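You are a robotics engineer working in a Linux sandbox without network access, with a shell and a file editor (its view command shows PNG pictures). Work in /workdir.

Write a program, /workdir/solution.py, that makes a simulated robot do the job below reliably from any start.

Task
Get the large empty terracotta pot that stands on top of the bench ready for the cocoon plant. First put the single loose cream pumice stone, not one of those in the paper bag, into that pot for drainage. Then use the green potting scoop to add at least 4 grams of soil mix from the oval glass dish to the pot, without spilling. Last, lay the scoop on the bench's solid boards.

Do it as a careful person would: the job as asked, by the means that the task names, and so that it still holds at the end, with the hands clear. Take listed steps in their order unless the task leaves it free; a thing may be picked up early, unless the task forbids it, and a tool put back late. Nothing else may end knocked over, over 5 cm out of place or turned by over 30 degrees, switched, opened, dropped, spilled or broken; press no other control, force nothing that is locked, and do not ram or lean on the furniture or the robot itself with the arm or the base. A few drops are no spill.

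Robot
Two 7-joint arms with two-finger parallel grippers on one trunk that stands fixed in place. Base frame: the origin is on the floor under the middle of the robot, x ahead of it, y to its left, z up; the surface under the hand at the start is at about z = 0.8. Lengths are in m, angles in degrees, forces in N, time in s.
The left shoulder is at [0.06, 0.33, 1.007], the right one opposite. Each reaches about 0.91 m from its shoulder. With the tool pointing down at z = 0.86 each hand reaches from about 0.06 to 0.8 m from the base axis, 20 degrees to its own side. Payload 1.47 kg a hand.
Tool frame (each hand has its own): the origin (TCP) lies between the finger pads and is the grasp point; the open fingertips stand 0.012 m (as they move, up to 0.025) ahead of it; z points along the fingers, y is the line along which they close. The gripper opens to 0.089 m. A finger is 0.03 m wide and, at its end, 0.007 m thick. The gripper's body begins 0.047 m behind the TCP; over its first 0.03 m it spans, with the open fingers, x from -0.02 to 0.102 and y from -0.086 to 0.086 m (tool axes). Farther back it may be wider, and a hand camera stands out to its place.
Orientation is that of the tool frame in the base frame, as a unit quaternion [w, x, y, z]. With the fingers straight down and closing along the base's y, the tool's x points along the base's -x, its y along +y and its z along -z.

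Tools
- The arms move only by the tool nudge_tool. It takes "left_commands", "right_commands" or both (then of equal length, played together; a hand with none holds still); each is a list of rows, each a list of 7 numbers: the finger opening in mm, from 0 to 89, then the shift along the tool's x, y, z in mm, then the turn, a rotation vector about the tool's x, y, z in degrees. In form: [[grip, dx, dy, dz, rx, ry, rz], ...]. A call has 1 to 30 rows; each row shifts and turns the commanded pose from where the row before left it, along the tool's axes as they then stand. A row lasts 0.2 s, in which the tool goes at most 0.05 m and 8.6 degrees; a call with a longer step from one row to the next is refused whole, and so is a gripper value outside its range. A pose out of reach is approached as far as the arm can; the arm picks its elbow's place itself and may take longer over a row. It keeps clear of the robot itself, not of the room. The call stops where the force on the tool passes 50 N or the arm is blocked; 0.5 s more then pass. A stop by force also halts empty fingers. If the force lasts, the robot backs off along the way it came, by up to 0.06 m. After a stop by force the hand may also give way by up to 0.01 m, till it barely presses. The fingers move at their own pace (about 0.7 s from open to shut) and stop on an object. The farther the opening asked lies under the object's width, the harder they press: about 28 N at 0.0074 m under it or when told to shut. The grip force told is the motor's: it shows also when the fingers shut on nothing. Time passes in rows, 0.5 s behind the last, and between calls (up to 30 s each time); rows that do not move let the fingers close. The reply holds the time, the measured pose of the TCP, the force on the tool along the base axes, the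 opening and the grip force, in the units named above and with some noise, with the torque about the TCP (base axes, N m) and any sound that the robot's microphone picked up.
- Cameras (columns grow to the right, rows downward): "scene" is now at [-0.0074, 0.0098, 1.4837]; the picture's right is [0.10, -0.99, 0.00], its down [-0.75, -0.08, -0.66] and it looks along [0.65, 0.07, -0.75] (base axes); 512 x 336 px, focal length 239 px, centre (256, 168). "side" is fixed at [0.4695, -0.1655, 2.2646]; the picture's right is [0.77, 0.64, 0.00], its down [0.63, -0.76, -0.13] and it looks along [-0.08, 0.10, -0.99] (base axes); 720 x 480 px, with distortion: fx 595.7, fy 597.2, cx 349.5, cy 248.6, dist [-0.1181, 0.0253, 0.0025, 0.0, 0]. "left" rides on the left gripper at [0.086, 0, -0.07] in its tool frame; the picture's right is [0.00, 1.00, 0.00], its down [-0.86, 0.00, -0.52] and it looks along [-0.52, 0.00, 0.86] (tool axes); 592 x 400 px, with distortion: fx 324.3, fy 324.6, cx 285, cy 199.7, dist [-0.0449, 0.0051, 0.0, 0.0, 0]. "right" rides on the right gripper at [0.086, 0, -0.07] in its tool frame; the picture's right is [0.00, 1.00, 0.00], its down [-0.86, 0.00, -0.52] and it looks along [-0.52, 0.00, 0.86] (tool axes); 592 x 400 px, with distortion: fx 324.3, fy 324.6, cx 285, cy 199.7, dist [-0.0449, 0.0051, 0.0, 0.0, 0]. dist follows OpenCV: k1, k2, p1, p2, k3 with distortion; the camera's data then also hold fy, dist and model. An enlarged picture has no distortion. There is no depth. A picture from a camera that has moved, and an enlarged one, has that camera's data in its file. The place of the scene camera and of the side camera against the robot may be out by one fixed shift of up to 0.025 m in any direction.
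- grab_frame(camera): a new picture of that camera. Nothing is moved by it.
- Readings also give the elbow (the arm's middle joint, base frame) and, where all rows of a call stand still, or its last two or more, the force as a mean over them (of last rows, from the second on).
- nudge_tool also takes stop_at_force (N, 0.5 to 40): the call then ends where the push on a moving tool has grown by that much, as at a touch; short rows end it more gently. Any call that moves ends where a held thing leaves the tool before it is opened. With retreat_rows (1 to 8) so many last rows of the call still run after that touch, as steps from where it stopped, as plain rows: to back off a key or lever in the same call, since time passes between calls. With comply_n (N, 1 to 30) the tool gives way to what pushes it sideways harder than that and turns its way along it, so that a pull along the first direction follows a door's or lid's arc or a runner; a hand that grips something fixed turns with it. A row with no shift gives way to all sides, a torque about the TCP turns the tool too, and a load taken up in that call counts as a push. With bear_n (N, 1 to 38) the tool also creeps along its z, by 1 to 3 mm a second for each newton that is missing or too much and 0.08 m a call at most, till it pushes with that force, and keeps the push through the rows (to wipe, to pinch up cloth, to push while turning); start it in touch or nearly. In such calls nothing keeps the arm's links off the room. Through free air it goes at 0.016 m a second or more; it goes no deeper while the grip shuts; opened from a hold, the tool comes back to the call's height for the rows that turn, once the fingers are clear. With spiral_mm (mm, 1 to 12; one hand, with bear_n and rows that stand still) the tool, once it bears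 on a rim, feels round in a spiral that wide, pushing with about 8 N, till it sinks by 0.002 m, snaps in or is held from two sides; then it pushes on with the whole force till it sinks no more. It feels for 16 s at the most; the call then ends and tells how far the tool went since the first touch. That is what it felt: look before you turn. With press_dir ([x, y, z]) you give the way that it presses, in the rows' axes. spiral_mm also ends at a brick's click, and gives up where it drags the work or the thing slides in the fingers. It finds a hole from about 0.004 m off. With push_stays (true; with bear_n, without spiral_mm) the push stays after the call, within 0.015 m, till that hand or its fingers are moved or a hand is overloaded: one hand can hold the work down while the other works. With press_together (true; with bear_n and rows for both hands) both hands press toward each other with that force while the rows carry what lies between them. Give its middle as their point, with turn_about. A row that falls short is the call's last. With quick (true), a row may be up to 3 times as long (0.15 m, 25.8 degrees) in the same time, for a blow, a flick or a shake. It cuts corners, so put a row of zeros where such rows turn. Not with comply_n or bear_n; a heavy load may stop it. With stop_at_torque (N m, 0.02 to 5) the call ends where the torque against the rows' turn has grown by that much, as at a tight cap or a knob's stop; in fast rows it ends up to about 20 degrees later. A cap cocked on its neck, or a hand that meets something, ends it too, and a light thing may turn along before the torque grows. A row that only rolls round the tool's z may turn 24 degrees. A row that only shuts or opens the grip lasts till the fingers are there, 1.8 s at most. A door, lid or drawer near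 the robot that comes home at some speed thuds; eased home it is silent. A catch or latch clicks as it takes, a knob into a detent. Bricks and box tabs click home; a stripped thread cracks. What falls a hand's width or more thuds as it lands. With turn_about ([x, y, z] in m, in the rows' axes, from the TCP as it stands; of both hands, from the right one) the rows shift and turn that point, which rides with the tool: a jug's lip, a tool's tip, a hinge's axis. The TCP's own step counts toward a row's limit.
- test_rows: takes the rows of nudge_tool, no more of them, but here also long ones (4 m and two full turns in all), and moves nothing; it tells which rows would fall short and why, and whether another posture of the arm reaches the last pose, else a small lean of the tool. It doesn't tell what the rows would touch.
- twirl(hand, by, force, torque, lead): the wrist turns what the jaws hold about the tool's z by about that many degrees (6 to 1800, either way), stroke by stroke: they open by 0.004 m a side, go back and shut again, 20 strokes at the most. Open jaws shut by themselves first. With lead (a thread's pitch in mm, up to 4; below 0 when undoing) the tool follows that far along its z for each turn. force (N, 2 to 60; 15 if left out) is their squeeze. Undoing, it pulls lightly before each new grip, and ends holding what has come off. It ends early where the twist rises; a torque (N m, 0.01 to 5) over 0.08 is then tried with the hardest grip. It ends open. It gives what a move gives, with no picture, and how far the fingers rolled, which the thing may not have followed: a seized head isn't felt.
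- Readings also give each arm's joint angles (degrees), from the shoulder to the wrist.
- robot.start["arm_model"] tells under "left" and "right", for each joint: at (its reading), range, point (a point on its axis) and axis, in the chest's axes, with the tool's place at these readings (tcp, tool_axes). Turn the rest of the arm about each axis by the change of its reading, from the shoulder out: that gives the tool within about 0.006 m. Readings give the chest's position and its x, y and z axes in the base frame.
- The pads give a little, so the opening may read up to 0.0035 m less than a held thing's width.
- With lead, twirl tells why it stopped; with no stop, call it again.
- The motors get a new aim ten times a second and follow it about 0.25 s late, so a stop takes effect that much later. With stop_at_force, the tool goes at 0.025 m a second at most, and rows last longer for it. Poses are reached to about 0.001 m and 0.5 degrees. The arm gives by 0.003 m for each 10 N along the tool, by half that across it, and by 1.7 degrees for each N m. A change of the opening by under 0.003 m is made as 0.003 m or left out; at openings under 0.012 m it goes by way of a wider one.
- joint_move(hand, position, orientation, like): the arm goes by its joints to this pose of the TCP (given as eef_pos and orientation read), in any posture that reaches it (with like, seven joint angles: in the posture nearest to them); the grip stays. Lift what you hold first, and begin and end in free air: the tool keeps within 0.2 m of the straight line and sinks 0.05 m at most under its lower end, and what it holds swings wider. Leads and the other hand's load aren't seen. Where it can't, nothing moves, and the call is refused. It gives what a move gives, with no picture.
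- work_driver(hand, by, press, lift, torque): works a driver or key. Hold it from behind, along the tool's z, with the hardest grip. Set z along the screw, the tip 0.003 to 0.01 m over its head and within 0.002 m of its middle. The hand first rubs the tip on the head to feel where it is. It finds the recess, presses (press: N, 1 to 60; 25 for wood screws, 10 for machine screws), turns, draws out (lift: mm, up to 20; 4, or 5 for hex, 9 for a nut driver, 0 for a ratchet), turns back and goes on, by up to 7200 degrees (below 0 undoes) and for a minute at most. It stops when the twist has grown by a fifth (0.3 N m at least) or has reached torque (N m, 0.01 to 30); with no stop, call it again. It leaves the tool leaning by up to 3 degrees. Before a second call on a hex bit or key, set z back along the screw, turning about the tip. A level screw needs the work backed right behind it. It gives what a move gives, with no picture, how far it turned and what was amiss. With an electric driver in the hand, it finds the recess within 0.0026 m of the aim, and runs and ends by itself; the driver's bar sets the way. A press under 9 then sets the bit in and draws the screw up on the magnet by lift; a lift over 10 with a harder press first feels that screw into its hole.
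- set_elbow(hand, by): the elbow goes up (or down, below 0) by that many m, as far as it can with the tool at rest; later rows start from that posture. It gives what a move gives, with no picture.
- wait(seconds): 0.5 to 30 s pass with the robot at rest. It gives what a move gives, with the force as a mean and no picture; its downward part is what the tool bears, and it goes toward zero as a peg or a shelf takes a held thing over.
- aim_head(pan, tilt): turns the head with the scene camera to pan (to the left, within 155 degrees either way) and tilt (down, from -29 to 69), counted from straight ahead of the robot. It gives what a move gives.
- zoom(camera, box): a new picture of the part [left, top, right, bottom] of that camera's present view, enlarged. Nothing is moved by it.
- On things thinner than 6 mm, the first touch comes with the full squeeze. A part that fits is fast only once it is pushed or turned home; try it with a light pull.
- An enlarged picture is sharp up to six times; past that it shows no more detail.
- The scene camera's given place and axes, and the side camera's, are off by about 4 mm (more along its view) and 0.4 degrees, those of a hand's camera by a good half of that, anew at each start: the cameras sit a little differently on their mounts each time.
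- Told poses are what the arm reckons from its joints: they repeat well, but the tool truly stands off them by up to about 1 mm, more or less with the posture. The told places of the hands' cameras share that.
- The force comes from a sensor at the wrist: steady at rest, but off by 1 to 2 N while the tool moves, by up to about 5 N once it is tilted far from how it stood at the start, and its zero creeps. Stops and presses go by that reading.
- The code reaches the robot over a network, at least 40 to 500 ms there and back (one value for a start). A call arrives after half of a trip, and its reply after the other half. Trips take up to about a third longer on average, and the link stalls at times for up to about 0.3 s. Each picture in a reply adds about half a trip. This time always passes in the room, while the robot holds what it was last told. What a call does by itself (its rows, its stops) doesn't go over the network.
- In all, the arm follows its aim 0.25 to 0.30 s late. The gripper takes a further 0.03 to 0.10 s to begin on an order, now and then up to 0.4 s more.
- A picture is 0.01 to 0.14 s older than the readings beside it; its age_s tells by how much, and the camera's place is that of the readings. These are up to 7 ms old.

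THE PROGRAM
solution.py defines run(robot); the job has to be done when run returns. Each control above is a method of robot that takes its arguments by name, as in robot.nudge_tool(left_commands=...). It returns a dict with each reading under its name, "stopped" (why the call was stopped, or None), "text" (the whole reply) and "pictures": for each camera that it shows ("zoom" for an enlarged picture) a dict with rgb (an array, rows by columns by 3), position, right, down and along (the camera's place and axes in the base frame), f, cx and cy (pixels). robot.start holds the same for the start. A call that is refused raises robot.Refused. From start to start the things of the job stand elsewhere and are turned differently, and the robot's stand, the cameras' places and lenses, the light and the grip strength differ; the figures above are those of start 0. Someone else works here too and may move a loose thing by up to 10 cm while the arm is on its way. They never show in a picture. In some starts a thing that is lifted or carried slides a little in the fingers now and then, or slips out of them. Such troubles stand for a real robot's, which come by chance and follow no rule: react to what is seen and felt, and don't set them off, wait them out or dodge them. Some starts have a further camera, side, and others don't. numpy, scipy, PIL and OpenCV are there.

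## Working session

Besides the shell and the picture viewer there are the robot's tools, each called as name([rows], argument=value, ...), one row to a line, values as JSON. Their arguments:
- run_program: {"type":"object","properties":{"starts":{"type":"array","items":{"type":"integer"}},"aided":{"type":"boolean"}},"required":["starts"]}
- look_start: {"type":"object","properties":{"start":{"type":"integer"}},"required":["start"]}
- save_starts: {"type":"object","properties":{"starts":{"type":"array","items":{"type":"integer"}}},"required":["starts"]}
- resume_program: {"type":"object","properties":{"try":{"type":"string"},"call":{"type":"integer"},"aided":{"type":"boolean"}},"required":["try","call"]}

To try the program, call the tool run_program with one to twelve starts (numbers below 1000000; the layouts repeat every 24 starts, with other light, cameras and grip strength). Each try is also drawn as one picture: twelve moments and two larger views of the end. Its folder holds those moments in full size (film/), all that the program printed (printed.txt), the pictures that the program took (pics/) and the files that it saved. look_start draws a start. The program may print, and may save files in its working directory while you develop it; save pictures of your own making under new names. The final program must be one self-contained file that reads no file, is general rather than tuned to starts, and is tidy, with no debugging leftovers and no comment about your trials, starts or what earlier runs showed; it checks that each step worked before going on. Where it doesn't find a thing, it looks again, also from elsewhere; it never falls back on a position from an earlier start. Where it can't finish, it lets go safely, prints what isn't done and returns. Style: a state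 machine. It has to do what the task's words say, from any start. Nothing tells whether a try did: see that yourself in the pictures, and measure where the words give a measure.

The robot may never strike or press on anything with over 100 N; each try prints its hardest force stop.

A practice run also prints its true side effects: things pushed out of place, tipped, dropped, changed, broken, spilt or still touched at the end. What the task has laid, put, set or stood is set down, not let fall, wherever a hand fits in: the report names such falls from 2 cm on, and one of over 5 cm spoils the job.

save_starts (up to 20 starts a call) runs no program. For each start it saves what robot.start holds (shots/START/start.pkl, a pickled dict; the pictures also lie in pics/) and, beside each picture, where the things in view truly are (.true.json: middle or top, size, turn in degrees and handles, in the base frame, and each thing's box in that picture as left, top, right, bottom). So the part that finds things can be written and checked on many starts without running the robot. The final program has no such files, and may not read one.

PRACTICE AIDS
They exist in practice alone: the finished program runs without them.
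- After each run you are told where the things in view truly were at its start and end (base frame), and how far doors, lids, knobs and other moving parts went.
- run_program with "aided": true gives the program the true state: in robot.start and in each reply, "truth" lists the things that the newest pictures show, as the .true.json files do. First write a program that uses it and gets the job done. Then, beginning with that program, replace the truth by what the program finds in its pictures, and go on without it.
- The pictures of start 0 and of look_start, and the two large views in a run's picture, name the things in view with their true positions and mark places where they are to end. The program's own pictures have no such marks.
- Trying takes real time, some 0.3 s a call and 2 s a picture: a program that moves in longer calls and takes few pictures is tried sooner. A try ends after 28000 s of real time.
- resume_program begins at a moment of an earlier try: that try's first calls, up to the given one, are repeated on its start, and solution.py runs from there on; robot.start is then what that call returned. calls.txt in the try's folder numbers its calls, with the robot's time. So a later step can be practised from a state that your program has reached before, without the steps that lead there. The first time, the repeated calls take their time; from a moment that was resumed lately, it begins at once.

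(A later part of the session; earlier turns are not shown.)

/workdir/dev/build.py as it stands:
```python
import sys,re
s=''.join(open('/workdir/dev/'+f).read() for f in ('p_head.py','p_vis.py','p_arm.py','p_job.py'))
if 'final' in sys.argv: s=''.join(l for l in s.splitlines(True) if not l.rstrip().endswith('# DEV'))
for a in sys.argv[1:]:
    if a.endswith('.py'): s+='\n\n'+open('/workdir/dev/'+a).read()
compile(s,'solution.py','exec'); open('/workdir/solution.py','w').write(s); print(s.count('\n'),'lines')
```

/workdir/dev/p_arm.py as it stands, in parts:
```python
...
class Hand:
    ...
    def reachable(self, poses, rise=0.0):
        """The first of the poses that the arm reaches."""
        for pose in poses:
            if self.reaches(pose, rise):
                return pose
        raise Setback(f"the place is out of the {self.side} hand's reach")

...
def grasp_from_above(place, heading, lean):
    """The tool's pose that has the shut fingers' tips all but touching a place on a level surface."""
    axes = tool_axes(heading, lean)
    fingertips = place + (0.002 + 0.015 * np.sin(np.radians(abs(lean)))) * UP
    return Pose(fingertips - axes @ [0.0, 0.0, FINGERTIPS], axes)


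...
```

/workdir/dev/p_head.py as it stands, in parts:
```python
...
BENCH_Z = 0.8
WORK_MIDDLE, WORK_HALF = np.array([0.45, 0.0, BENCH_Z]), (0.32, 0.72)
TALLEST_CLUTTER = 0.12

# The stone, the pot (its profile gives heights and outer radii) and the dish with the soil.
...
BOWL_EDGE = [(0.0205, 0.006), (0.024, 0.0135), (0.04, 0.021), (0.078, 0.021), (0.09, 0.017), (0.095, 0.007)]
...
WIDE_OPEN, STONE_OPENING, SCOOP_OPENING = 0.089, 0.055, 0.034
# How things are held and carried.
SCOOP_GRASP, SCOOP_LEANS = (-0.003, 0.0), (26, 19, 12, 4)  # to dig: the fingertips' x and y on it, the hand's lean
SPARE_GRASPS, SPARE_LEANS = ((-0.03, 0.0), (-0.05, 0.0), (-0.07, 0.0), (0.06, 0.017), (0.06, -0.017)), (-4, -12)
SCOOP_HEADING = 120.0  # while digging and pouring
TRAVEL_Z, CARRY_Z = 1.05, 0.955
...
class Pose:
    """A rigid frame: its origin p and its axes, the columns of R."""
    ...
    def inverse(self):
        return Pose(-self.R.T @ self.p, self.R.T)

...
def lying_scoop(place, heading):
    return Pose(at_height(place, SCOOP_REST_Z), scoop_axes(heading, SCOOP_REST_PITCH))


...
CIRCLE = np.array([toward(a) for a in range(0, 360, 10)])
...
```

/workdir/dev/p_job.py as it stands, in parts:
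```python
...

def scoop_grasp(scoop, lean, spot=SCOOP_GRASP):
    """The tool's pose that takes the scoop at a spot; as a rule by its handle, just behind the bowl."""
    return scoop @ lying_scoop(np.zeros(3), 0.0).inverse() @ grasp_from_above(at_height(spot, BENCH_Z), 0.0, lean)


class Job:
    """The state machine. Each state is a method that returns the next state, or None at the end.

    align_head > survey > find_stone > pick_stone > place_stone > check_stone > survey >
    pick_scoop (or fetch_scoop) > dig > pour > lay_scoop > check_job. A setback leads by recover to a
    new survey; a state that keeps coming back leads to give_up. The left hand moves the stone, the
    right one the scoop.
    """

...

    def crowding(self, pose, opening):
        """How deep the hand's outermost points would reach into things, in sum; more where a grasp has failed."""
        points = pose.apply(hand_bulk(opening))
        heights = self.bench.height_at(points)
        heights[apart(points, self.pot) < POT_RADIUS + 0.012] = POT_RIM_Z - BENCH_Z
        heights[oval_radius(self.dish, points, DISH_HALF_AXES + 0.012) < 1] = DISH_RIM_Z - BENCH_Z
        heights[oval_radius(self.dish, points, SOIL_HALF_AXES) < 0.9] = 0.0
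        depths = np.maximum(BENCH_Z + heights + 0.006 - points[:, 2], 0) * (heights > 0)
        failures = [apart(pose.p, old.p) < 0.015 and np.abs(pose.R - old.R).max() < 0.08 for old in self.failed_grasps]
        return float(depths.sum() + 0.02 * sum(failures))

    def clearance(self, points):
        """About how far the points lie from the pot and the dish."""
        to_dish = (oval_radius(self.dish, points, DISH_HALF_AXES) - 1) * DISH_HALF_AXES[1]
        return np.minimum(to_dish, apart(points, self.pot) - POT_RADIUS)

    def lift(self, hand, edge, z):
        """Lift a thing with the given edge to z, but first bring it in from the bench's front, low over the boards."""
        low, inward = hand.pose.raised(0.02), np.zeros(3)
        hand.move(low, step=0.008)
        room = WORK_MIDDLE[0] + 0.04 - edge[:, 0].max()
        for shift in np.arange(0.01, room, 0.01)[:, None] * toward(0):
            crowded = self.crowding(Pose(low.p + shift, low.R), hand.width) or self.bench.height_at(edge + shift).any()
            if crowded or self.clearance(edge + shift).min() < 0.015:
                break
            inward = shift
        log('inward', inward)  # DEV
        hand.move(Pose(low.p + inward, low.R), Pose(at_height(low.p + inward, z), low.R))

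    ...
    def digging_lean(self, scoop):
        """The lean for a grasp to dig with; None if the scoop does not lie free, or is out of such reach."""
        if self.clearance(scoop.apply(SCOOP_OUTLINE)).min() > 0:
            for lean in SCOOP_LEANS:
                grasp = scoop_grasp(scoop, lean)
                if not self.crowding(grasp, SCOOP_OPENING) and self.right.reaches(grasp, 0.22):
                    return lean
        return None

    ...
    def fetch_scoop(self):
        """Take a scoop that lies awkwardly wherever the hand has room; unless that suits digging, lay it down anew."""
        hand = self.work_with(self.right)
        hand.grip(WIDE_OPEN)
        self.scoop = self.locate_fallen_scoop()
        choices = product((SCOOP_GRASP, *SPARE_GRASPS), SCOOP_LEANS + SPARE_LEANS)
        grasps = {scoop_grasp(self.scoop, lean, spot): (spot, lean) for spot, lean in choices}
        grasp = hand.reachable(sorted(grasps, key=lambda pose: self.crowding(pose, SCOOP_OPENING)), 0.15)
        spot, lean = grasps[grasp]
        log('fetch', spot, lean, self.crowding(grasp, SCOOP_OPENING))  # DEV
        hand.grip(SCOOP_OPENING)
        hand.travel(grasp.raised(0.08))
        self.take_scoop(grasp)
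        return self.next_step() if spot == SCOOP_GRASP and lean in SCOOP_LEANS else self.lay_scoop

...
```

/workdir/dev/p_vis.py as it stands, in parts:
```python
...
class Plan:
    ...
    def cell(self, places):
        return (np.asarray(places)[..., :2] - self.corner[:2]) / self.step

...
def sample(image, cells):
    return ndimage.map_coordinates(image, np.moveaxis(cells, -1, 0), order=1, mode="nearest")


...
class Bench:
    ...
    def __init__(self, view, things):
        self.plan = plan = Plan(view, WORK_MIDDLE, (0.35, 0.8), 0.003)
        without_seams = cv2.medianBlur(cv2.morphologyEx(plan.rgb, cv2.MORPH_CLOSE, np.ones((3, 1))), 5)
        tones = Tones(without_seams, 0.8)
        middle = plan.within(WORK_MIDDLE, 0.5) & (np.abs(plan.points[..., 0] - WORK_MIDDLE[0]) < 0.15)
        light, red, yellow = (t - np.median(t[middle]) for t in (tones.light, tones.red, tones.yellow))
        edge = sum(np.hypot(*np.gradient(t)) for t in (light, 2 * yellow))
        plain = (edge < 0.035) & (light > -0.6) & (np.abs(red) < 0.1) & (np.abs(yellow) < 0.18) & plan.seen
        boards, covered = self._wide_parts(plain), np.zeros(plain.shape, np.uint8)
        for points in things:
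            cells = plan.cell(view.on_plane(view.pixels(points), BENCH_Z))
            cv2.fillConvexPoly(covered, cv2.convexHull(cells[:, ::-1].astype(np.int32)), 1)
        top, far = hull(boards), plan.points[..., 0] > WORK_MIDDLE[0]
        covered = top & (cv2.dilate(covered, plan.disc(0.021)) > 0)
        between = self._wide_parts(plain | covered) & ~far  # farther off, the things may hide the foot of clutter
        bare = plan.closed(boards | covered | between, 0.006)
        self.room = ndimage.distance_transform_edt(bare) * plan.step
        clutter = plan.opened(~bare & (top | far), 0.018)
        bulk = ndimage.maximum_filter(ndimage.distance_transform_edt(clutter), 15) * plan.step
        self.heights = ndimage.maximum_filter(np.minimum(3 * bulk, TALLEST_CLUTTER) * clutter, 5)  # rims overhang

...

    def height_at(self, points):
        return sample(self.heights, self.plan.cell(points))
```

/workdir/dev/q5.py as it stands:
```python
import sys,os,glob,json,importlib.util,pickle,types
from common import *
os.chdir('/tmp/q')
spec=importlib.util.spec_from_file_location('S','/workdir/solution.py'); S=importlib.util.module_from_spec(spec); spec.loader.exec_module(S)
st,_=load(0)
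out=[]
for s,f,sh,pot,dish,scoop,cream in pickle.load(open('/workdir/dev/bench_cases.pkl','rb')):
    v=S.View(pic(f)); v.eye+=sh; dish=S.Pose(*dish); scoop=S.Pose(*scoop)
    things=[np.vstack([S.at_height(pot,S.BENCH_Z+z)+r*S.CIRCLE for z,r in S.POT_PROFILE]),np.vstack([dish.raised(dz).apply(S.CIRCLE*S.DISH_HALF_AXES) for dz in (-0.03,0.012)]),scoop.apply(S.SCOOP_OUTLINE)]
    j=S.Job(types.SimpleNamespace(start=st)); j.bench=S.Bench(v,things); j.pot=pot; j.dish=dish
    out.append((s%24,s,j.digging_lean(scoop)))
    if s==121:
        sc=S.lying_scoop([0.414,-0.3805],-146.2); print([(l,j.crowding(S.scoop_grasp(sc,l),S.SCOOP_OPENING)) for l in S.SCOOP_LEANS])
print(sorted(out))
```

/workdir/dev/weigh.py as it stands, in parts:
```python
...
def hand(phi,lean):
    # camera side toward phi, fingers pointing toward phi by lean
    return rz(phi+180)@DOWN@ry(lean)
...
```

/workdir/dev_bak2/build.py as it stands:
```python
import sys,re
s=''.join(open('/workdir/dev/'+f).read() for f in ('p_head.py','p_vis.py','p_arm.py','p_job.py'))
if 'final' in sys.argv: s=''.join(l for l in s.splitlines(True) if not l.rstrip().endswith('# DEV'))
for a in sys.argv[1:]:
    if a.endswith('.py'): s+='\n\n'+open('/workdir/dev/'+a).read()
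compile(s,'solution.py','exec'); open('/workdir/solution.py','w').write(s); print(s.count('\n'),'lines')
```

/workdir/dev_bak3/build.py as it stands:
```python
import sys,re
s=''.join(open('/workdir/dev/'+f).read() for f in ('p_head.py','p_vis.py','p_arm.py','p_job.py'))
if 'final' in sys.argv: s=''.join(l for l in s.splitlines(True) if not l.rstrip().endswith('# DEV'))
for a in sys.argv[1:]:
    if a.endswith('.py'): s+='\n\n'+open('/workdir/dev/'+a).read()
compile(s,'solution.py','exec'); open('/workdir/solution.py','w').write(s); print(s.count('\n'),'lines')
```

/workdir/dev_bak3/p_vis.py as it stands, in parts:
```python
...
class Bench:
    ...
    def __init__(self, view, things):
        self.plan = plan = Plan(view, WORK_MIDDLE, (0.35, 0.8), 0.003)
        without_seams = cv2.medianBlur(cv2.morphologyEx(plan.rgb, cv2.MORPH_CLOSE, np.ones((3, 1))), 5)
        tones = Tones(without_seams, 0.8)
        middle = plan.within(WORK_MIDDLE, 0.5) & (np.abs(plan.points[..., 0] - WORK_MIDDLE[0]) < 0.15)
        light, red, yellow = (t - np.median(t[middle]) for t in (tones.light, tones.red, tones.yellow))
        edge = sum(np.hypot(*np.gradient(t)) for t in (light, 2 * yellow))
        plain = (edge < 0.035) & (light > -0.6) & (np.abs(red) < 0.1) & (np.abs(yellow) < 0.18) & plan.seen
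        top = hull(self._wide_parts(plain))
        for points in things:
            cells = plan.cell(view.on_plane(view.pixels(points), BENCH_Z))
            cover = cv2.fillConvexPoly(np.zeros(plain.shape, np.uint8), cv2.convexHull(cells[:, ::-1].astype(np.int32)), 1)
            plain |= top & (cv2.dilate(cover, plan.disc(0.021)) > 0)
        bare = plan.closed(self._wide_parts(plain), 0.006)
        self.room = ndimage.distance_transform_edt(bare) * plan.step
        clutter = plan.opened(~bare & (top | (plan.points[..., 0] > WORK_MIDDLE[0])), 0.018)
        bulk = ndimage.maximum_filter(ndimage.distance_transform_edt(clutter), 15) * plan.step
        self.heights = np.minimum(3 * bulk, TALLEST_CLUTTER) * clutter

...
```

```bash
cd /workdir/dev; cat ../runs/*/log.txt | grep -o " w [0-9.]*" | awk '$2<0.006{print $2}' | sort | uniq -c; grep -H "^fetch" ../runs/*/log.txt; python - <<'E'
s=open('p_vis.py').read()
s=s.replace("self.heights = ndimage.maximum_filter(np.minimum(3 * bulk, TALLEST_CLUTTER) * clutter, 5)  # rims overhang","self.heights = np.minimum(3 * bulk, TALLEST_CLUTTER) * clutter")
s=s.replace('''    def height_at(self, points):
        return sample(self.heights, self.plan.cell(points))
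''','''    def height_at(self, points, margin):
        return sample(self.heights, self.plan.cell(points[:, None] + margin * CIRCLE[::4])).max(1)
''')
open('p_vis.py','w').write(s)
s=open('p_head.py').read()
s=s.replace("TALLEST_CLUTTER = 0.12\n","TALLEST_CLUTTER, CLUTTER_MARGIN = 0.12, 0.008\n")
open('p_head.py','w').write(s)
s=open('p_job.py').read()
s=s.replace("def crowding(self, pose, opening):","def crowding(self, pose, opening, margin=CLUTTER_MARGIN):")
s=s.replace("heights = self.bench.height_at(points)","heights = self.bench.height_at(points, margin)")
s=s.replace('''            crowded = self.crowding(Pose(low.p + shift, low.R), hand.width) or self.bench.height_at(edge + shift).any()
            if crowded or self.clearance(edge + shift).min() < 0.015:
                break
''','''            close = self.clearance(edge + shift).min() < 0.015 or self.bench.height_at(edge + shift, 0.015).any()
            if close or self.crowding(Pose(low.p + shift, low.R), hand.width):
                break
''')
s=s.replace('''            for lean in SCOOP_LEANS:
                grasp = scoop_grasp(scoop, lean)
                if not self.crowding(grasp, SCOOP_OPENING) and''','''            for margin, lean in product((CLUTTER_MARGIN, 0.0), SCOOP_LEANS):
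                grasp = scoop_grasp(scoop, lean)
                if not self.crowding(grasp, SCOOP_OPENING, margin) and''')
old=s[s.index("        choices = product((SCOOP_GRASP"):s.index("        spot, lean = grasps[grasp]")]
new='''        choices = product((SCOOP_GRASP, *SPARE_GRASPS), SCOOP_LEANS + SPARE_LEANS)
        grasps = {scoop_grasp(self.scoop, lean, spot): (spot, lean) for spot, lean in choices}

        def cost(pose):
            by_bowl = grasps[pose][0][0] > BOWL_EDGE[0][0]
            return self.crowding(pose, SCOOP_OPENING, 0.0) + 0.1 * self.crowding(pose, SCOOP_OPENING) + 0.05 * by_bowl

        grasp = hand.reachable(sorted(grasps, key=cost), 0.15)
'''
s=s.replace(old,new)
open('p_job.py','w').write(s)
E
python build.py; python q5.py
```

```text
     56 0
      1 0.0011
      2 0.0019
      1 0.0029
      1 0.0036
      1 0.0059
../runs/024_start192/log.txt:fetch (-0.05 0) 26 0
../runs/024_start194/log.txt:fetch (-0.07 0) 26 0
../runs/024_start194/log.txt:fetch (-0.07 0) 26 0
../runs/024_start204/log.txt:fetch (-0.05 0) 26 0
../runs/024_start206/log.txt:fetch (-0.05 0) 26 0
../runs/024_start209/log.txt:fetch (-0.003 0) -12 0
../runs/024_start210/log.txt:fetch (-0.003 0) 26 0
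../runs/024_start211/log.txt:fetch (-0.003 0) 26 0
../runs/024_start212/log.txt:fetch (-0.003 0) 26 0
../runs/027_start192/log.txt:fetch (-0.05 0) 26 0
../runs/029_start329/log.txt:fetch (0.06 -0.017) -4 0
../runs/029_start329/log.txt:fetch (-0.003 0) 26 0
1253 lines
[(26, 0.03394810082203237), (19, 0.0), (12, 0.0), (4, 0.0)]
[(0, 120, 26), (0, 192, 26), (0, 192, 26), (1, 121, 26), (2, 122, 26), (2, 194, 26), (2, 194, 26), (3, 123, 26), (4, 124, 26), (4, 172, 26), (4, 196, 26), (5, 125, 4), (6, 126, 26), (7, 127, 26), (8, 128, 26), (9, 129, 19), (10, 130, 26), (11, 131, 26), (12, 132, 26), (12, 204, 26), (12, 300, 26), (13, 133, 26), (13, 301, 26), (14, 134, 26), (14, 206, 26), (14, 302, 26), (15, 135, 26), (15, 303, 26), (16, 136, 26), (16, 304, 26), (17, 137, 4), (17, 209, 26), (17, 305, 26), (17, 305, 26), (18, 138, 26), (18, 210, 26), (18, 306, 26), (19, 139, 26), (19, 211, 26), (19, 307, 26), (20, 140, 12), (20, 212, 12), (20, 308, 12), (21, 141, 26), (21, 309, 26), (21, 309, 26), (22, 142, 4), (22, 310, 4), (23, 143, 19), (23, 311, 19), (23, 311, 19)]
```

```bash
cd /workdir/dev; python - <<'E'
s=open('p_head.py').read()
old=s[s.index("SCOOP_GRASP, SCOOP_LEANS ="):s.index("SCOOP_HEADING =")]
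new='''SCOOP_GRASP, SCOOP_LEANS = -0.003, (26, 19, 12, 4)  # to dig: the fingertips' x on the scoop, the hand's lean
SPARE_GRASPS, SPARE_LEANS = (-0.03, -0.05, -0.07), (-4, -12)
'''
s=s.replace(old,new)
open('p_head.py','w').write(s)
s=open('p_job.py').read()
old=s[s.index("def scoop_grasp"):s.index("class Job")]
new='''def scoop_grasp(scoop, lean, spot=SCOOP_GRASP):
    """The tool's pose that takes the scoop by a spot of its handle; as a rule just behind the bowl."""
    return scoop @ lying_scoop(np.zeros(3), 0.0).inverse() @ grasp_from_above(np.array([spot, 0.0, BENCH_Z]), 0.0, lean)


'''
s=s.replace(old,new)
old=s[s.index("\n        def cost(pose):\n            by_bowl"):s.index("        spot, lean = grasps[grasp]")]
new='''        grasp = hand.reachable(sorted(grasps, key=lambda pose: self.crowding(pose, SCOOP_OPENING, 0.0)), 0.15)
'''
s=s.replace(old,new)
open('p_job.py','w').write(s)
E
python build.py; python q5.py | head -1; awk 'length>120 && !/# DEV$/ {print FILENAME": "FNR": "length}' p_*.py; grep -n "def fetch_scoop" -A16 p_job.py; cat f_paths.py | head -60
```

```text
1248 lines
[(26, 0.03394810082203237), (19, 0.0), (12, 0.0), (4, 0.0)]
371:    def fetch_scoop(self):
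372-        """Take a scoop that lies awkwardly wherever the hand has room; unless that suits digging, lay it down anew."""
373-        hand = self.work_with(self.right)
374-        hand.grip(WIDE_OPEN)
375-        self.scoop = self.locate_fallen_scoop()
376-        choices = product((SCOOP_GRASP, *SPARE_GRASPS), SCOOP_LEANS + SPARE_LEANS)
377-        grasps = {scoop_grasp(self.scoop, lean, spot): (spot, lean) for spot, lean in choices}
378-        grasp = hand.reachable(sorted(grasps, key=lambda pose: self.crowding(pose, SCOOP_OPENING, 0.0)), 0.15)
379-        spot, lean = grasps[grasp]
380-        log('fetch', spot, lean, self.crowding(grasp, SCOOP_OPENING))  # DEV
381-        hand.grip(SCOOP_OPENING)
382-        hand.travel(grasp.raised(0.08))
383-        self.take_scoop(grasp)
384-        return self.next_step() if spot == SCOOP_GRASP and lean in SCOOP_LEANS else self.lay_scoop
385-
386-    def spot_dish(self, near):
387-        dish = find_dish(self.head_view(), near, 0.35)
# faults by layout; the stone is skipped unless the mode needs it
_POTS = {0:(0.388,-0.229),1:(0.408,-0.222),2:(0.45,-0.2),3:(0.371,-0.214),4:(0.418,-0.123),5:(0.359,-0.159),6:(0.471,-0.194),7:(0.387,-0.175),8:(0.4,-0.15),9:(0.339,-0.145),10:(0.423,-0.209),11:(0.364,-0.155),12:(0.4,-0.1),14:(0.467,-0.144),15:(0.367,-0.191),16:(0.375,-0.146),17:(0.34,-0.113),18:(0.312,-0.162),19:(0.431,-0.169),20:(0.295,-0.152),21:(0.409,-0.197)}
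_MODES = {0:'pot40',12:'pot100',2:'near',14:'mouth',18:'rim1',17:'loaded',20:'rim2',19:'dish',4:'shoulder'}
def _mode(j):
    if not hasattr(j,'mode'):
        k=min(_MODES,key=lambda k:np.hypot(*(j.pot[:2]-_POTS[k]))); j.mode=_MODES[k]; log('MODE',k,j.mode); print('MODE',j.mode)
    return j.mode
def _wrap(name):
    def deco(f):
        old=getattr(Job,name)
        def new(self): return f(self,old)
        new.__name__=name; setattr(Job,name,new)
    return deco
@_wrap('find_stone')
def _(j,old):
    if _mode(j) in ('giveup_stone','refuse'):
        if j.mode=='refuse':
            def no(self,*a): raise Refusal('FAULT')
            Hand._swing=no
        return old(j)
    j.bare_floor=j.look_into_pot(); j.stone_in_pot=True
    return j.survey

def _drop(j,*poses):
    j.right.move(*poses,step=0.012,spin=4); j.right.grip(0.03); j.right.grip(0.0); raise Setback('FAULT')
def _held(j,p,h,pitch): return Pose(p,scoop_axes(h,pitch))@j.hold.inverse()
@_wrap('dig')
def _(j,old):
    if j.visits['dig']==1 and j.mode not in ('loaded',):
        h=j.right; S=j.scoop_at
        if j.mode=='near':
            g=_held(j,at_height(j.pot+[-0.085,-0.03,0],0.92),-75,5); h.travel(g.raised(.1)); _drop(j,g)
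        if j.mode=='shoulder':
            g=_held(j,[0.33,-0.33,0.98],0,-25); h.travel(g); _drop(j,_held(j,[0.30,-0.33,0.88],0,-25))
        h.travel(S(j.dish.p,-0.06,0.97,-20))
        if j.mode=='dish': _drop(j,S(j.dish.p,0.06,0.93,-20))
        if j.mode=='rim1': _drop(j,S(j.dish.p,-0.08,0.93,0))
        if j.mode=='rim2': _drop(j,S(j.dish.p+[0.08,0.02,0],0.12,0.93,0))
        j.carry_over(j.pot)
        if j.mode=='mouth': _drop(j,S(j.pot,0.075,0.93,0))
        if j.mode=='pot40': _drop(j,S(j.pot,0.008,0.893,-40))
        if j.mode=='pot100': _drop(j,S(j.pot,0.008,0.893,-40),S(j.pot,-0.008,0.905,-90))
    return old(j)
@_wrap('pour')
def _(j,old):
    if j.visits['pour']==1 and j.mode=='loaded':
        j.carry_over(j.pot); raise Setback('FAULT')
    return old(j)
```

```bash
cd /workdir; awk '$2>70 && $2<82' runs/029_start329/calls.txt; printf 'def run(robot):\n    robot.wait(seconds=2)\n' > solution.py
```

```text
46 70.3 s nudge_tool
47 71.6 s nudge_tool
48 72.9 s nudge_tool
49 74.4 s nudge_tool
50 76.0 s nudge_tool
51 77.5 s nudge_tool
52 80.1 s joint_move
53 80.3 s grab_frame
```

resume_program(try="029_start329", call=52)

```text
start 329: the program ran to its end; ended at 83 s after 1 calls; force stops 0; side effects: none; picture: runs/030_start329/film.png
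truly, at the start (base frame, m): pumice stone middle [0.237, 0.481, 0.811], turned 87.0 degrees; large terracotta pot middle [0.34, -0.113, 0.849], turned 61.0 degrees; green potting scoop middle [0.456, -0.363, 0.804], turned -78.0 degrees; oval glass dish middle [0.39, 0.15, 0.826], turned -90.0 degrees; potting bench top [0.46, 0.1, 0.8], turned -90.0 degrees; cream glazed pot middle [0.575, -0.285, 0.858], turned -90.0 degrees; shrivelled leaf middle [0.543, -0.132, 0.803], turned -55.0 degrees; cocoon plant leaf middle [0.528, 0.022, 0.805], turned 40.0 degrees; cocoon plant leaf middle [0.583, 0.091, 0.805], turned -70.0 degrees; cocoon plant leaf middle [0.572, -0.053, 0.805], turned -140.0 degrees; sprung prong of the tweezer spoon middle [0.565, 0.311, 0.805], turned to -0.0 degrees (shut 0.0, open 15.0); tool drawer middle [0.416, 0.1, 0.705], slid to 0.0 (shut 0.0, open 0.32); tweezer spoon middle [0.581, 0.335, 0.805], turned 70.0 degrees; pebble cup middle [0.575, -0.445, 0.838], turned -90.0 degrees
truly, at the end (base frame, m): pumice stone middle [0.338, -0.132, 0.818], turned 27.0 degrees; large terracotta pot middle [0.34, -0.113, 0.849], turned 61.0 degrees; green potting scoop middle [0.447, -0.368, 0.804], turned -78.0 degrees; oval glass dish middle [0.39, 0.15, 0.826], turned -90.0 degrees; potting bench top [0.46, 0.1, 0.8], turned -90.0 degrees; lid middle [0.6, 0.655, 0.894], turned -90.0 degrees; pebble cup middle [0.575, -0.445, 0.838], turned -90.0 degrees; fertiliser jar middle [0.6, 0.655, 0.849], turned -90.0 degrees; fertiliser saucer middle [0.625, 0.49, 0.809], turned -90.0 degrees; cream glazed pot middle [0.575, -0.285, 0.858], turned -90.0 degrees; tweezer spoon middle [0.581, 0.335, 0.805], turned 70.0 degrees; pot saucer middle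 [0.575, -0.66, 0.81], turned -90.0 degrees; sprung prong of the tweezer spoon middle [0.565, 0.311, 0.805], turned to -0.0 degrees (shut 0.0, open 15.0); moisture meter middle [0.675, -0.618, 0.813], turned -90.0 degrees
truly, parts that move: sprung prong of the tweezer spoon turns from 0 (shut) to 15 (open) degrees: -0 at the start, -0 to -0 on the way, -0 at the end; tool drawer slides from 0 (shut) to 320 (open) mm: 0 at the start, 0 to 0 on the way, 0 at the end; label drawer slides from 0 (shut) to 320 (open) mm: 0 at the start, 0 to 0 on the way, 0 at the end; cloth drawer slides from 0 (shut) to 320 (open) mm: 0 at the start, 0 to 0 on the way, 0 at the end
```

```bash
cd /workdir; awk '($2>98 && $2<104) || ($2>124 && $2<134) || ($2>199 && $2<213)' runs/029_start329/calls.txt | tr '\n' ';'
```

```text
65 98.8 s nudge_tool;66 100.2 s nudge_tool;67 103.4 s joint_move;68 103.6 s grab_frame;81 126.2 s joint_move;82 128.2 s nudge_tool;83 130.4 s nudge_tool;84 131.3 s nudge_tool;85 133.3 s joint_move;86 133.5 s grab_frame;119 200.2 s nudge_tool;120 201.3 s nudge_tool;121 204.6 s nudge_tool;122 204.7 s grab_frame;123 206.0 s nudge_tool;124 208.2 s nudge_tool;125 209.3 s nudge_tool;126 210.8 s nudge_tool;127 212.5 s nudge_tool;128 212.6 s grab_frame;
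```

resume_program(try="029_start329", call=67)

```text
start 329: the program ran to its end; ended at 106 s after 1 calls; force stops 0; side effects: big spoon was dropped, not set down; green potting scoop was let fall 21 cm into its place; picture: runs/031_start329/film.png
truly, at the start (base frame, m): pumice stone middle [0.237, 0.481, 0.811], turned 87.0 degrees; large terracotta pot middle [0.34, -0.113, 0.849], turned 61.0 degrees; green potting scoop middle [0.456, -0.363, 0.804], turned -78.0 degrees; oval glass dish middle [0.39, 0.15, 0.826], turned -90.0 degrees; potting bench top [0.46, 0.1, 0.8], turned -90.0 degrees; cream glazed pot middle [0.575, -0.285, 0.858], turned -90.0 degrees; shrivelled leaf middle [0.543, -0.132, 0.803], turned -55.0 degrees; cocoon plant leaf middle [0.528, 0.022, 0.805], turned 40.0 degrees; cocoon plant leaf middle [0.583, 0.091, 0.805], turned -70.0 degrees; cocoon plant leaf middle [0.572, -0.053, 0.805], turned -140.0 degrees; sprung prong of the tweezer spoon middle [0.565, 0.311, 0.805], turned to -0.0 degrees (shut 0.0, open 15.0); tool drawer middle [0.416, 0.1, 0.705], slid to 0.0 (shut 0.0, open 0.32); tweezer spoon middle [0.581, 0.335, 0.805], turned 70.0 degrees; pebble cup middle [0.575, -0.445, 0.838], turned -90.0 degrees
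truly, at the end (base frame, m): pumice stone middle [0.338, -0.132, 0.818], turned 27.0 degrees; large terracotta pot middle [0.34, -0.113, 0.849], turned 61.0 degrees; green potting scoop middle [0.441, -0.346, 0.804], turned -76.0 degrees; oval glass dish middle [0.39, 0.15, 0.826], turned -90.0 degrees; potting bench top [0.46, 0.1, 0.8], turned -90.0 degrees; lid middle [0.6, 0.655, 0.894], turned -90.0 degrees; pebble cup middle [0.575, -0.445, 0.838], turned -90.0 degrees; fertiliser jar middle [0.6, 0.655, 0.849], turned -90.0 degrees; fertiliser saucer middle [0.625, 0.49, 0.809], turned -90.0 degrees; cream glazed pot middle [0.575, -0.285, 0.858], turned -90.0 degrees; tweezer spoon middle [0.581, 0.335, 0.805], turned 70.0 degrees; pot saucer middle [0.575, -0.66, 0.81], turned -90.0 degrees; sprung prong of the tweezer spoon middle [0.565, 0.311, 0.805], turned to -0.0 degrees (shut 0.0, open 15.0); moisture meter middle [0.675, -0.618, 0.813], turned -90.0 degrees
truly, parts that move: sprung prong of the tweezer spoon turns from 0 (shut) to 15 (open) degrees: -0 at the start, -0 to -0 on the way, -0 at the end; tool drawer slides from 0 (shut) to 320 (open) mm: 0 at the start, 0 to 0 on the way, 0 at the end; cloth drawer slides from 0 (shut) to 320 (open) mm: 0 at the start, 0 to 0 on the way, 0 at the end
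```

resume_program(try="029_start329", call=85)

```text
start 329: the program ran to its end; ended at 135 s after 1 calls; force stops 0; side effects: big spoon was dropped, not set down; green potting scoop was let fall 21 cm into its place; picture: runs/032_start329/film.png
truly, at the start (base frame, m): pumice stone middle [0.237, 0.481, 0.811], turned 87.0 degrees; large terracotta pot middle [0.34, -0.113, 0.849], turned 61.0 degrees; green potting scoop middle [0.456, -0.363, 0.804], turned -78.0 degrees; oval glass dish middle [0.39, 0.15, 0.826], turned -90.0 degrees; potting bench top [0.46, 0.1, 0.8], turned -90.0 degrees; cream glazed pot middle [0.575, -0.285, 0.858], turned -90.0 degrees; shrivelled leaf middle [0.543, -0.132, 0.803], turned -55.0 degrees; cocoon plant leaf middle [0.528, 0.022, 0.805], turned 40.0 degrees; cocoon plant leaf middle [0.583, 0.091, 0.805], turned -70.0 degrees; cocoon plant leaf middle [0.572, -0.053, 0.805], turned -140.0 degrees; sprung prong of the tweezer spoon middle [0.565, 0.311, 0.805], turned to -0.0 degrees (shut 0.0, open 15.0); tool drawer middle [0.416, 0.1, 0.705], slid to 0.0 (shut 0.0, open 0.32); tweezer spoon middle [0.581, 0.335, 0.805], turned 70.0 degrees; pebble cup middle [0.575, -0.445, 0.838], turned -90.0 degrees
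truly, at the end (base frame, m): pumice stone middle [0.338, -0.132, 0.818], turned 27.0 degrees; large terracotta pot middle [0.34, -0.113, 0.849], turned 61.0 degrees; green potting scoop middle [0.441, -0.346, 0.804], turned -76.0 degrees; oval glass dish middle [0.39, 0.15, 0.826], turned -90.0 degrees; potting bench top [0.46, 0.1, 0.8], turned -90.0 degrees; lid middle [0.6, 0.655, 0.894], turned -90.0 degrees; pebble cup middle [0.575, -0.445, 0.838], turned -90.0 degrees; fertiliser jar middle [0.6, 0.655, 0.849], turned -90.0 degrees; fertiliser saucer middle [0.625, 0.49, 0.809], turned -90.0 degrees; cream glazed pot middle [0.575, -0.285, 0.858], turned -90.0 degrees; tweezer spoon middle [0.581, 0.335, 0.805], turned 70.0 degrees; pot saucer middle [0.575, -0.66, 0.81], turned -90.0 degrees; sprung prong of the tweezer spoon middle [0.565, 0.311, 0.805], turned to -0.0 degrees (shut 0.0, open 15.0); moisture meter middle [0.675, -0.618, 0.813], turned -90.0 degrees
truly, parts that move: sprung prong of the tweezer spoon turns from 0 (shut) to 15 (open) degrees: -0 at the start, -0 to -0 on the way, -0 at the end; tool drawer slides from 0 (shut) to 320 (open) mm: 0 at the start, 0 to 0 on the way, 0 at the end; cloth drawer slides from 0 (shut) to 320 (open) mm: 0 at the start, 0 to 0 on the way, 0 at the end
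```

```bash
cd /workdir/dev; python build.py; wc -l /workdir/solution.py; cat p_head.py
```

```text
1248 lines
1248 /workdir/solution.py
"""Put the pumice stone into the terracotta pot, add a scoop of soil mix, lay the scoop down.

The job is a state machine (class Job). The head camera finds things roughly; a hand camera
looks again just before each approach, and each step is checked before the next begins.
Lengths are in metres, angles in degrees, and places in the base frame.
"""
from collections import Counter
from contextlib import suppress
from itertools import product

import cv2
import numpy as np
from scipy import ndimage
from scipy.optimize import least_squares
from scipy.spatial.transform import Rotation

UP = np.array([0.0, 0.0, 1.0])

# The bench, and the part of it that is searched.
BENCH_Z = 0.8
WORK_MIDDLE, WORK_HALF = np.array([0.45, 0.0, BENCH_Z]), (0.32, 0.72)
TALLEST_CLUTTER, CLUTTER_MARGIN = 0.12, 0.008

# The stone, the pot (its profile gives heights and outer radii) and the dish with the soil.
STONE_MIDDLE = 0.011  # over what it lies on
POT_PROFILE = np.array([(0.0, 0.044), (0.078, 0.0575), (0.08, 0.0615), (0.098, 0.063)])
POT_FLOOR_Z, POT_RIM_Z, POT_RADIUS = BENCH_Z + 0.004, BENCH_Z + 0.098, 0.063
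SOIL_Z, SOIL_HALF_AXES = BENCH_Z + 0.04, np.array([0.14, 0.092, 0.0])
DISH_RIM_Z, DISH_HALF_AXES = BENCH_Z + 0.052, np.array([0.16, 0.112, 0.0])

# The scoop. Its frame lies at the middle of its length: x toward the bowl's tip, z out of the bowl.
HANDLE_EDGE = [(-0.095, 0.0015), (-0.085, 0.0035), (-0.07, 0.005), (-0.035, 0.0055), (0.02, 0.0038)]
BOWL_EDGE = [(0.0205, 0.006), (0.024, 0.0135), (0.04, 0.021), (0.078, 0.021), (0.09, 0.017), (0.095, 0.007)]
SCOOP_TIP = np.array([0.095, 0.0, 0.0])
SCOOP_REST_Z, SCOOP_REST_PITCH = BENCH_Z + 0.0112, 5.0
GREEN = 0.16  # the least Tones.green of its paint
# How far a guess at its pose may be out: along its x, y and z, and about them.
SLACK_ON_BOARDS = np.array([0.01, 0.01, 0.001, 1, 1, 6])
SLACK_IN_HAND = np.array([0.012, 0.002, 0.004, 3, 6, 1.5])

# Points of a hand, in its tool's frame, and openings of the fingers.
CAMERA, CAMERA_CORNER, KNUCKLES = np.array([(0.086, 0, -0.07), (0.102, 0, -0.047), (0, 0, -0.044)])
FINGERTIPS = 0.0245
WIDE_OPEN, STONE_OPENING, SCOOP_OPENING = 0.089, 0.055, 0.034

# How things are held and carried.
SCOOP_GRASP, SCOOP_LEANS = -0.003, (26, 19, 12, 4)  # to dig: the fingertips' x on the scoop, the hand's lean
SPARE_GRASPS, SPARE_LEANS = (-0.03, -0.05, -0.07), (-4, -12)
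SCOOP_HEADING = 120.0  # while digging and pouring
TRAVEL_Z, CARRY_Z = 1.05, 0.955
STROKES = [(0.823, 0.0), (0.82, 0.025), (0.82, -0.025)]  # through the soil: the tip's z, and how far aside

# The stone and the soil are measured by the area that they cover (square metres).
STONE_IN_POT = 2e-4
EMPTY = 0.3e-4  # of the scoop's bowl: less than one grain
ENOUGH = 11e-4  # of the scoop's bowl: about 8 g
ENOUGH_IN_POT = 20e-4  # of the pot's floor: over 5 g

# How often a state may be entered before the job is given up.
PATIENCE = 8
MORE_PATIENCE = {"find_stone": 12, "pick_stone": 14, "survey": 24, "recover": 20}


def log(*a):  # DEV
    f = lambda x: '(' + ' '.join(f(y) for y in x) + ')' if isinstance(x, (tuple, list, np.ndarray)) else '%.4g' % round(float(x), 4) if isinstance(x, (float, np.floating)) else str(x)  # DEV
    open('log.txt', 'a').write(' '.join(f(x) for x in a) + '\n')  # DEV


class Setback(Exception):
    """A step did not go as planned; the job has to look again before it goes on."""


class Refusal(Setback):
    """The robot refused a call, and nothing has moved."""


# ---------------------------------------------------------------- geometry

def turn(axis, degrees):
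    return Rotation.from_euler(axis, degrees, degrees=True).as_matrix()


def toward(heading):
    return turn("z", heading)[:, 0]


def heading_of(vector):
    return float(np.degrees(np.arctan2(vector[1], vector[0])))


def pitch_of(direction):
    return float(np.degrees(np.arcsin(direction[2])))


def at_height(place, z):
    return np.array([place[0], place[1], z])


def apart(a, b):
    """The level distance between places."""
    return np.linalg.norm((a - b)[..., :2], axis=-1)


def grid(middle, half, step):
    """Level points, step apart, up to half (one length, or one for x and one for y) from middle."""
    xs, ys = (np.arange(-round(h / step), round(h / step) + 1) * step for h in np.broadcast_to(half, 2))
    return np.stack(np.meshgrid(xs, ys, [0.0], indexing="ij"), -1)[:, :, 0] + middle


class Pose:
    """A rigid frame: its origin p and its axes, the columns of R."""

    def __init__(self, p, R):
        self.p, self.R = np.array(p, float), np.array(R, float)

    def __matmul__(self, other):
        return Pose(self.apply(other.p), self.R @ other.R)

    def apply(self, points):
        return np.asarray(points) @ self.R.T + self.p

    def inverse(self):
        return Pose(-self.R.T @ self.p, self.R.T)

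    def raised(self, dz):
        return Pose(self.p + dz * UP, self.R)


def tool_axes(heading, lean=0.0):
    """Fingers down and the camera toward heading; lean swings the fingertips that way too."""
    return turn("z", heading + 180) @ np.diag([-1.0, 1.0, -1.0]) @ turn("y", lean)


def scoop_axes(heading, pitch, roll=0.0):
    return turn("z", heading) @ turn("y", -pitch) @ turn("x", roll)


def lying_scoop(place, heading):
    return Pose(at_height(place, SCOOP_REST_Z), scoop_axes(heading, SCOOP_REST_PITCH))


def oval_radius(frame, points, half_axes):
    """How far out the points lie in a level oval round the frame's origin: 1 at its edge."""
    return np.linalg.norm(frame.inverse().apply(points)[..., :2] / half_axes[:2], axis=-1)


def outline(edge, spacing=0.002):
    """Evenly spaced points round a flat, symmetric shape, given one of its halves."""
    corners = np.array(edge + [(s, -w) for s, w in edge[::-1]] + edge[:1])
    along = np.r_[0, np.cumsum(np.linalg.norm(np.diff(corners, axis=0), axis=1))]
    marks = np.arange(0, along[-1], spacing)
    return np.stack([np.interp(marks, along, corners[:, 0]), np.interp(marks, along, corners[:, 1]), 0 * marks], 1)


CIRCLE = np.array([toward(a) for a in range(0, 360, 10)])
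SCOOP_OUTLINE = outline(HANDLE_EDGE + BOWL_EDGE)
```

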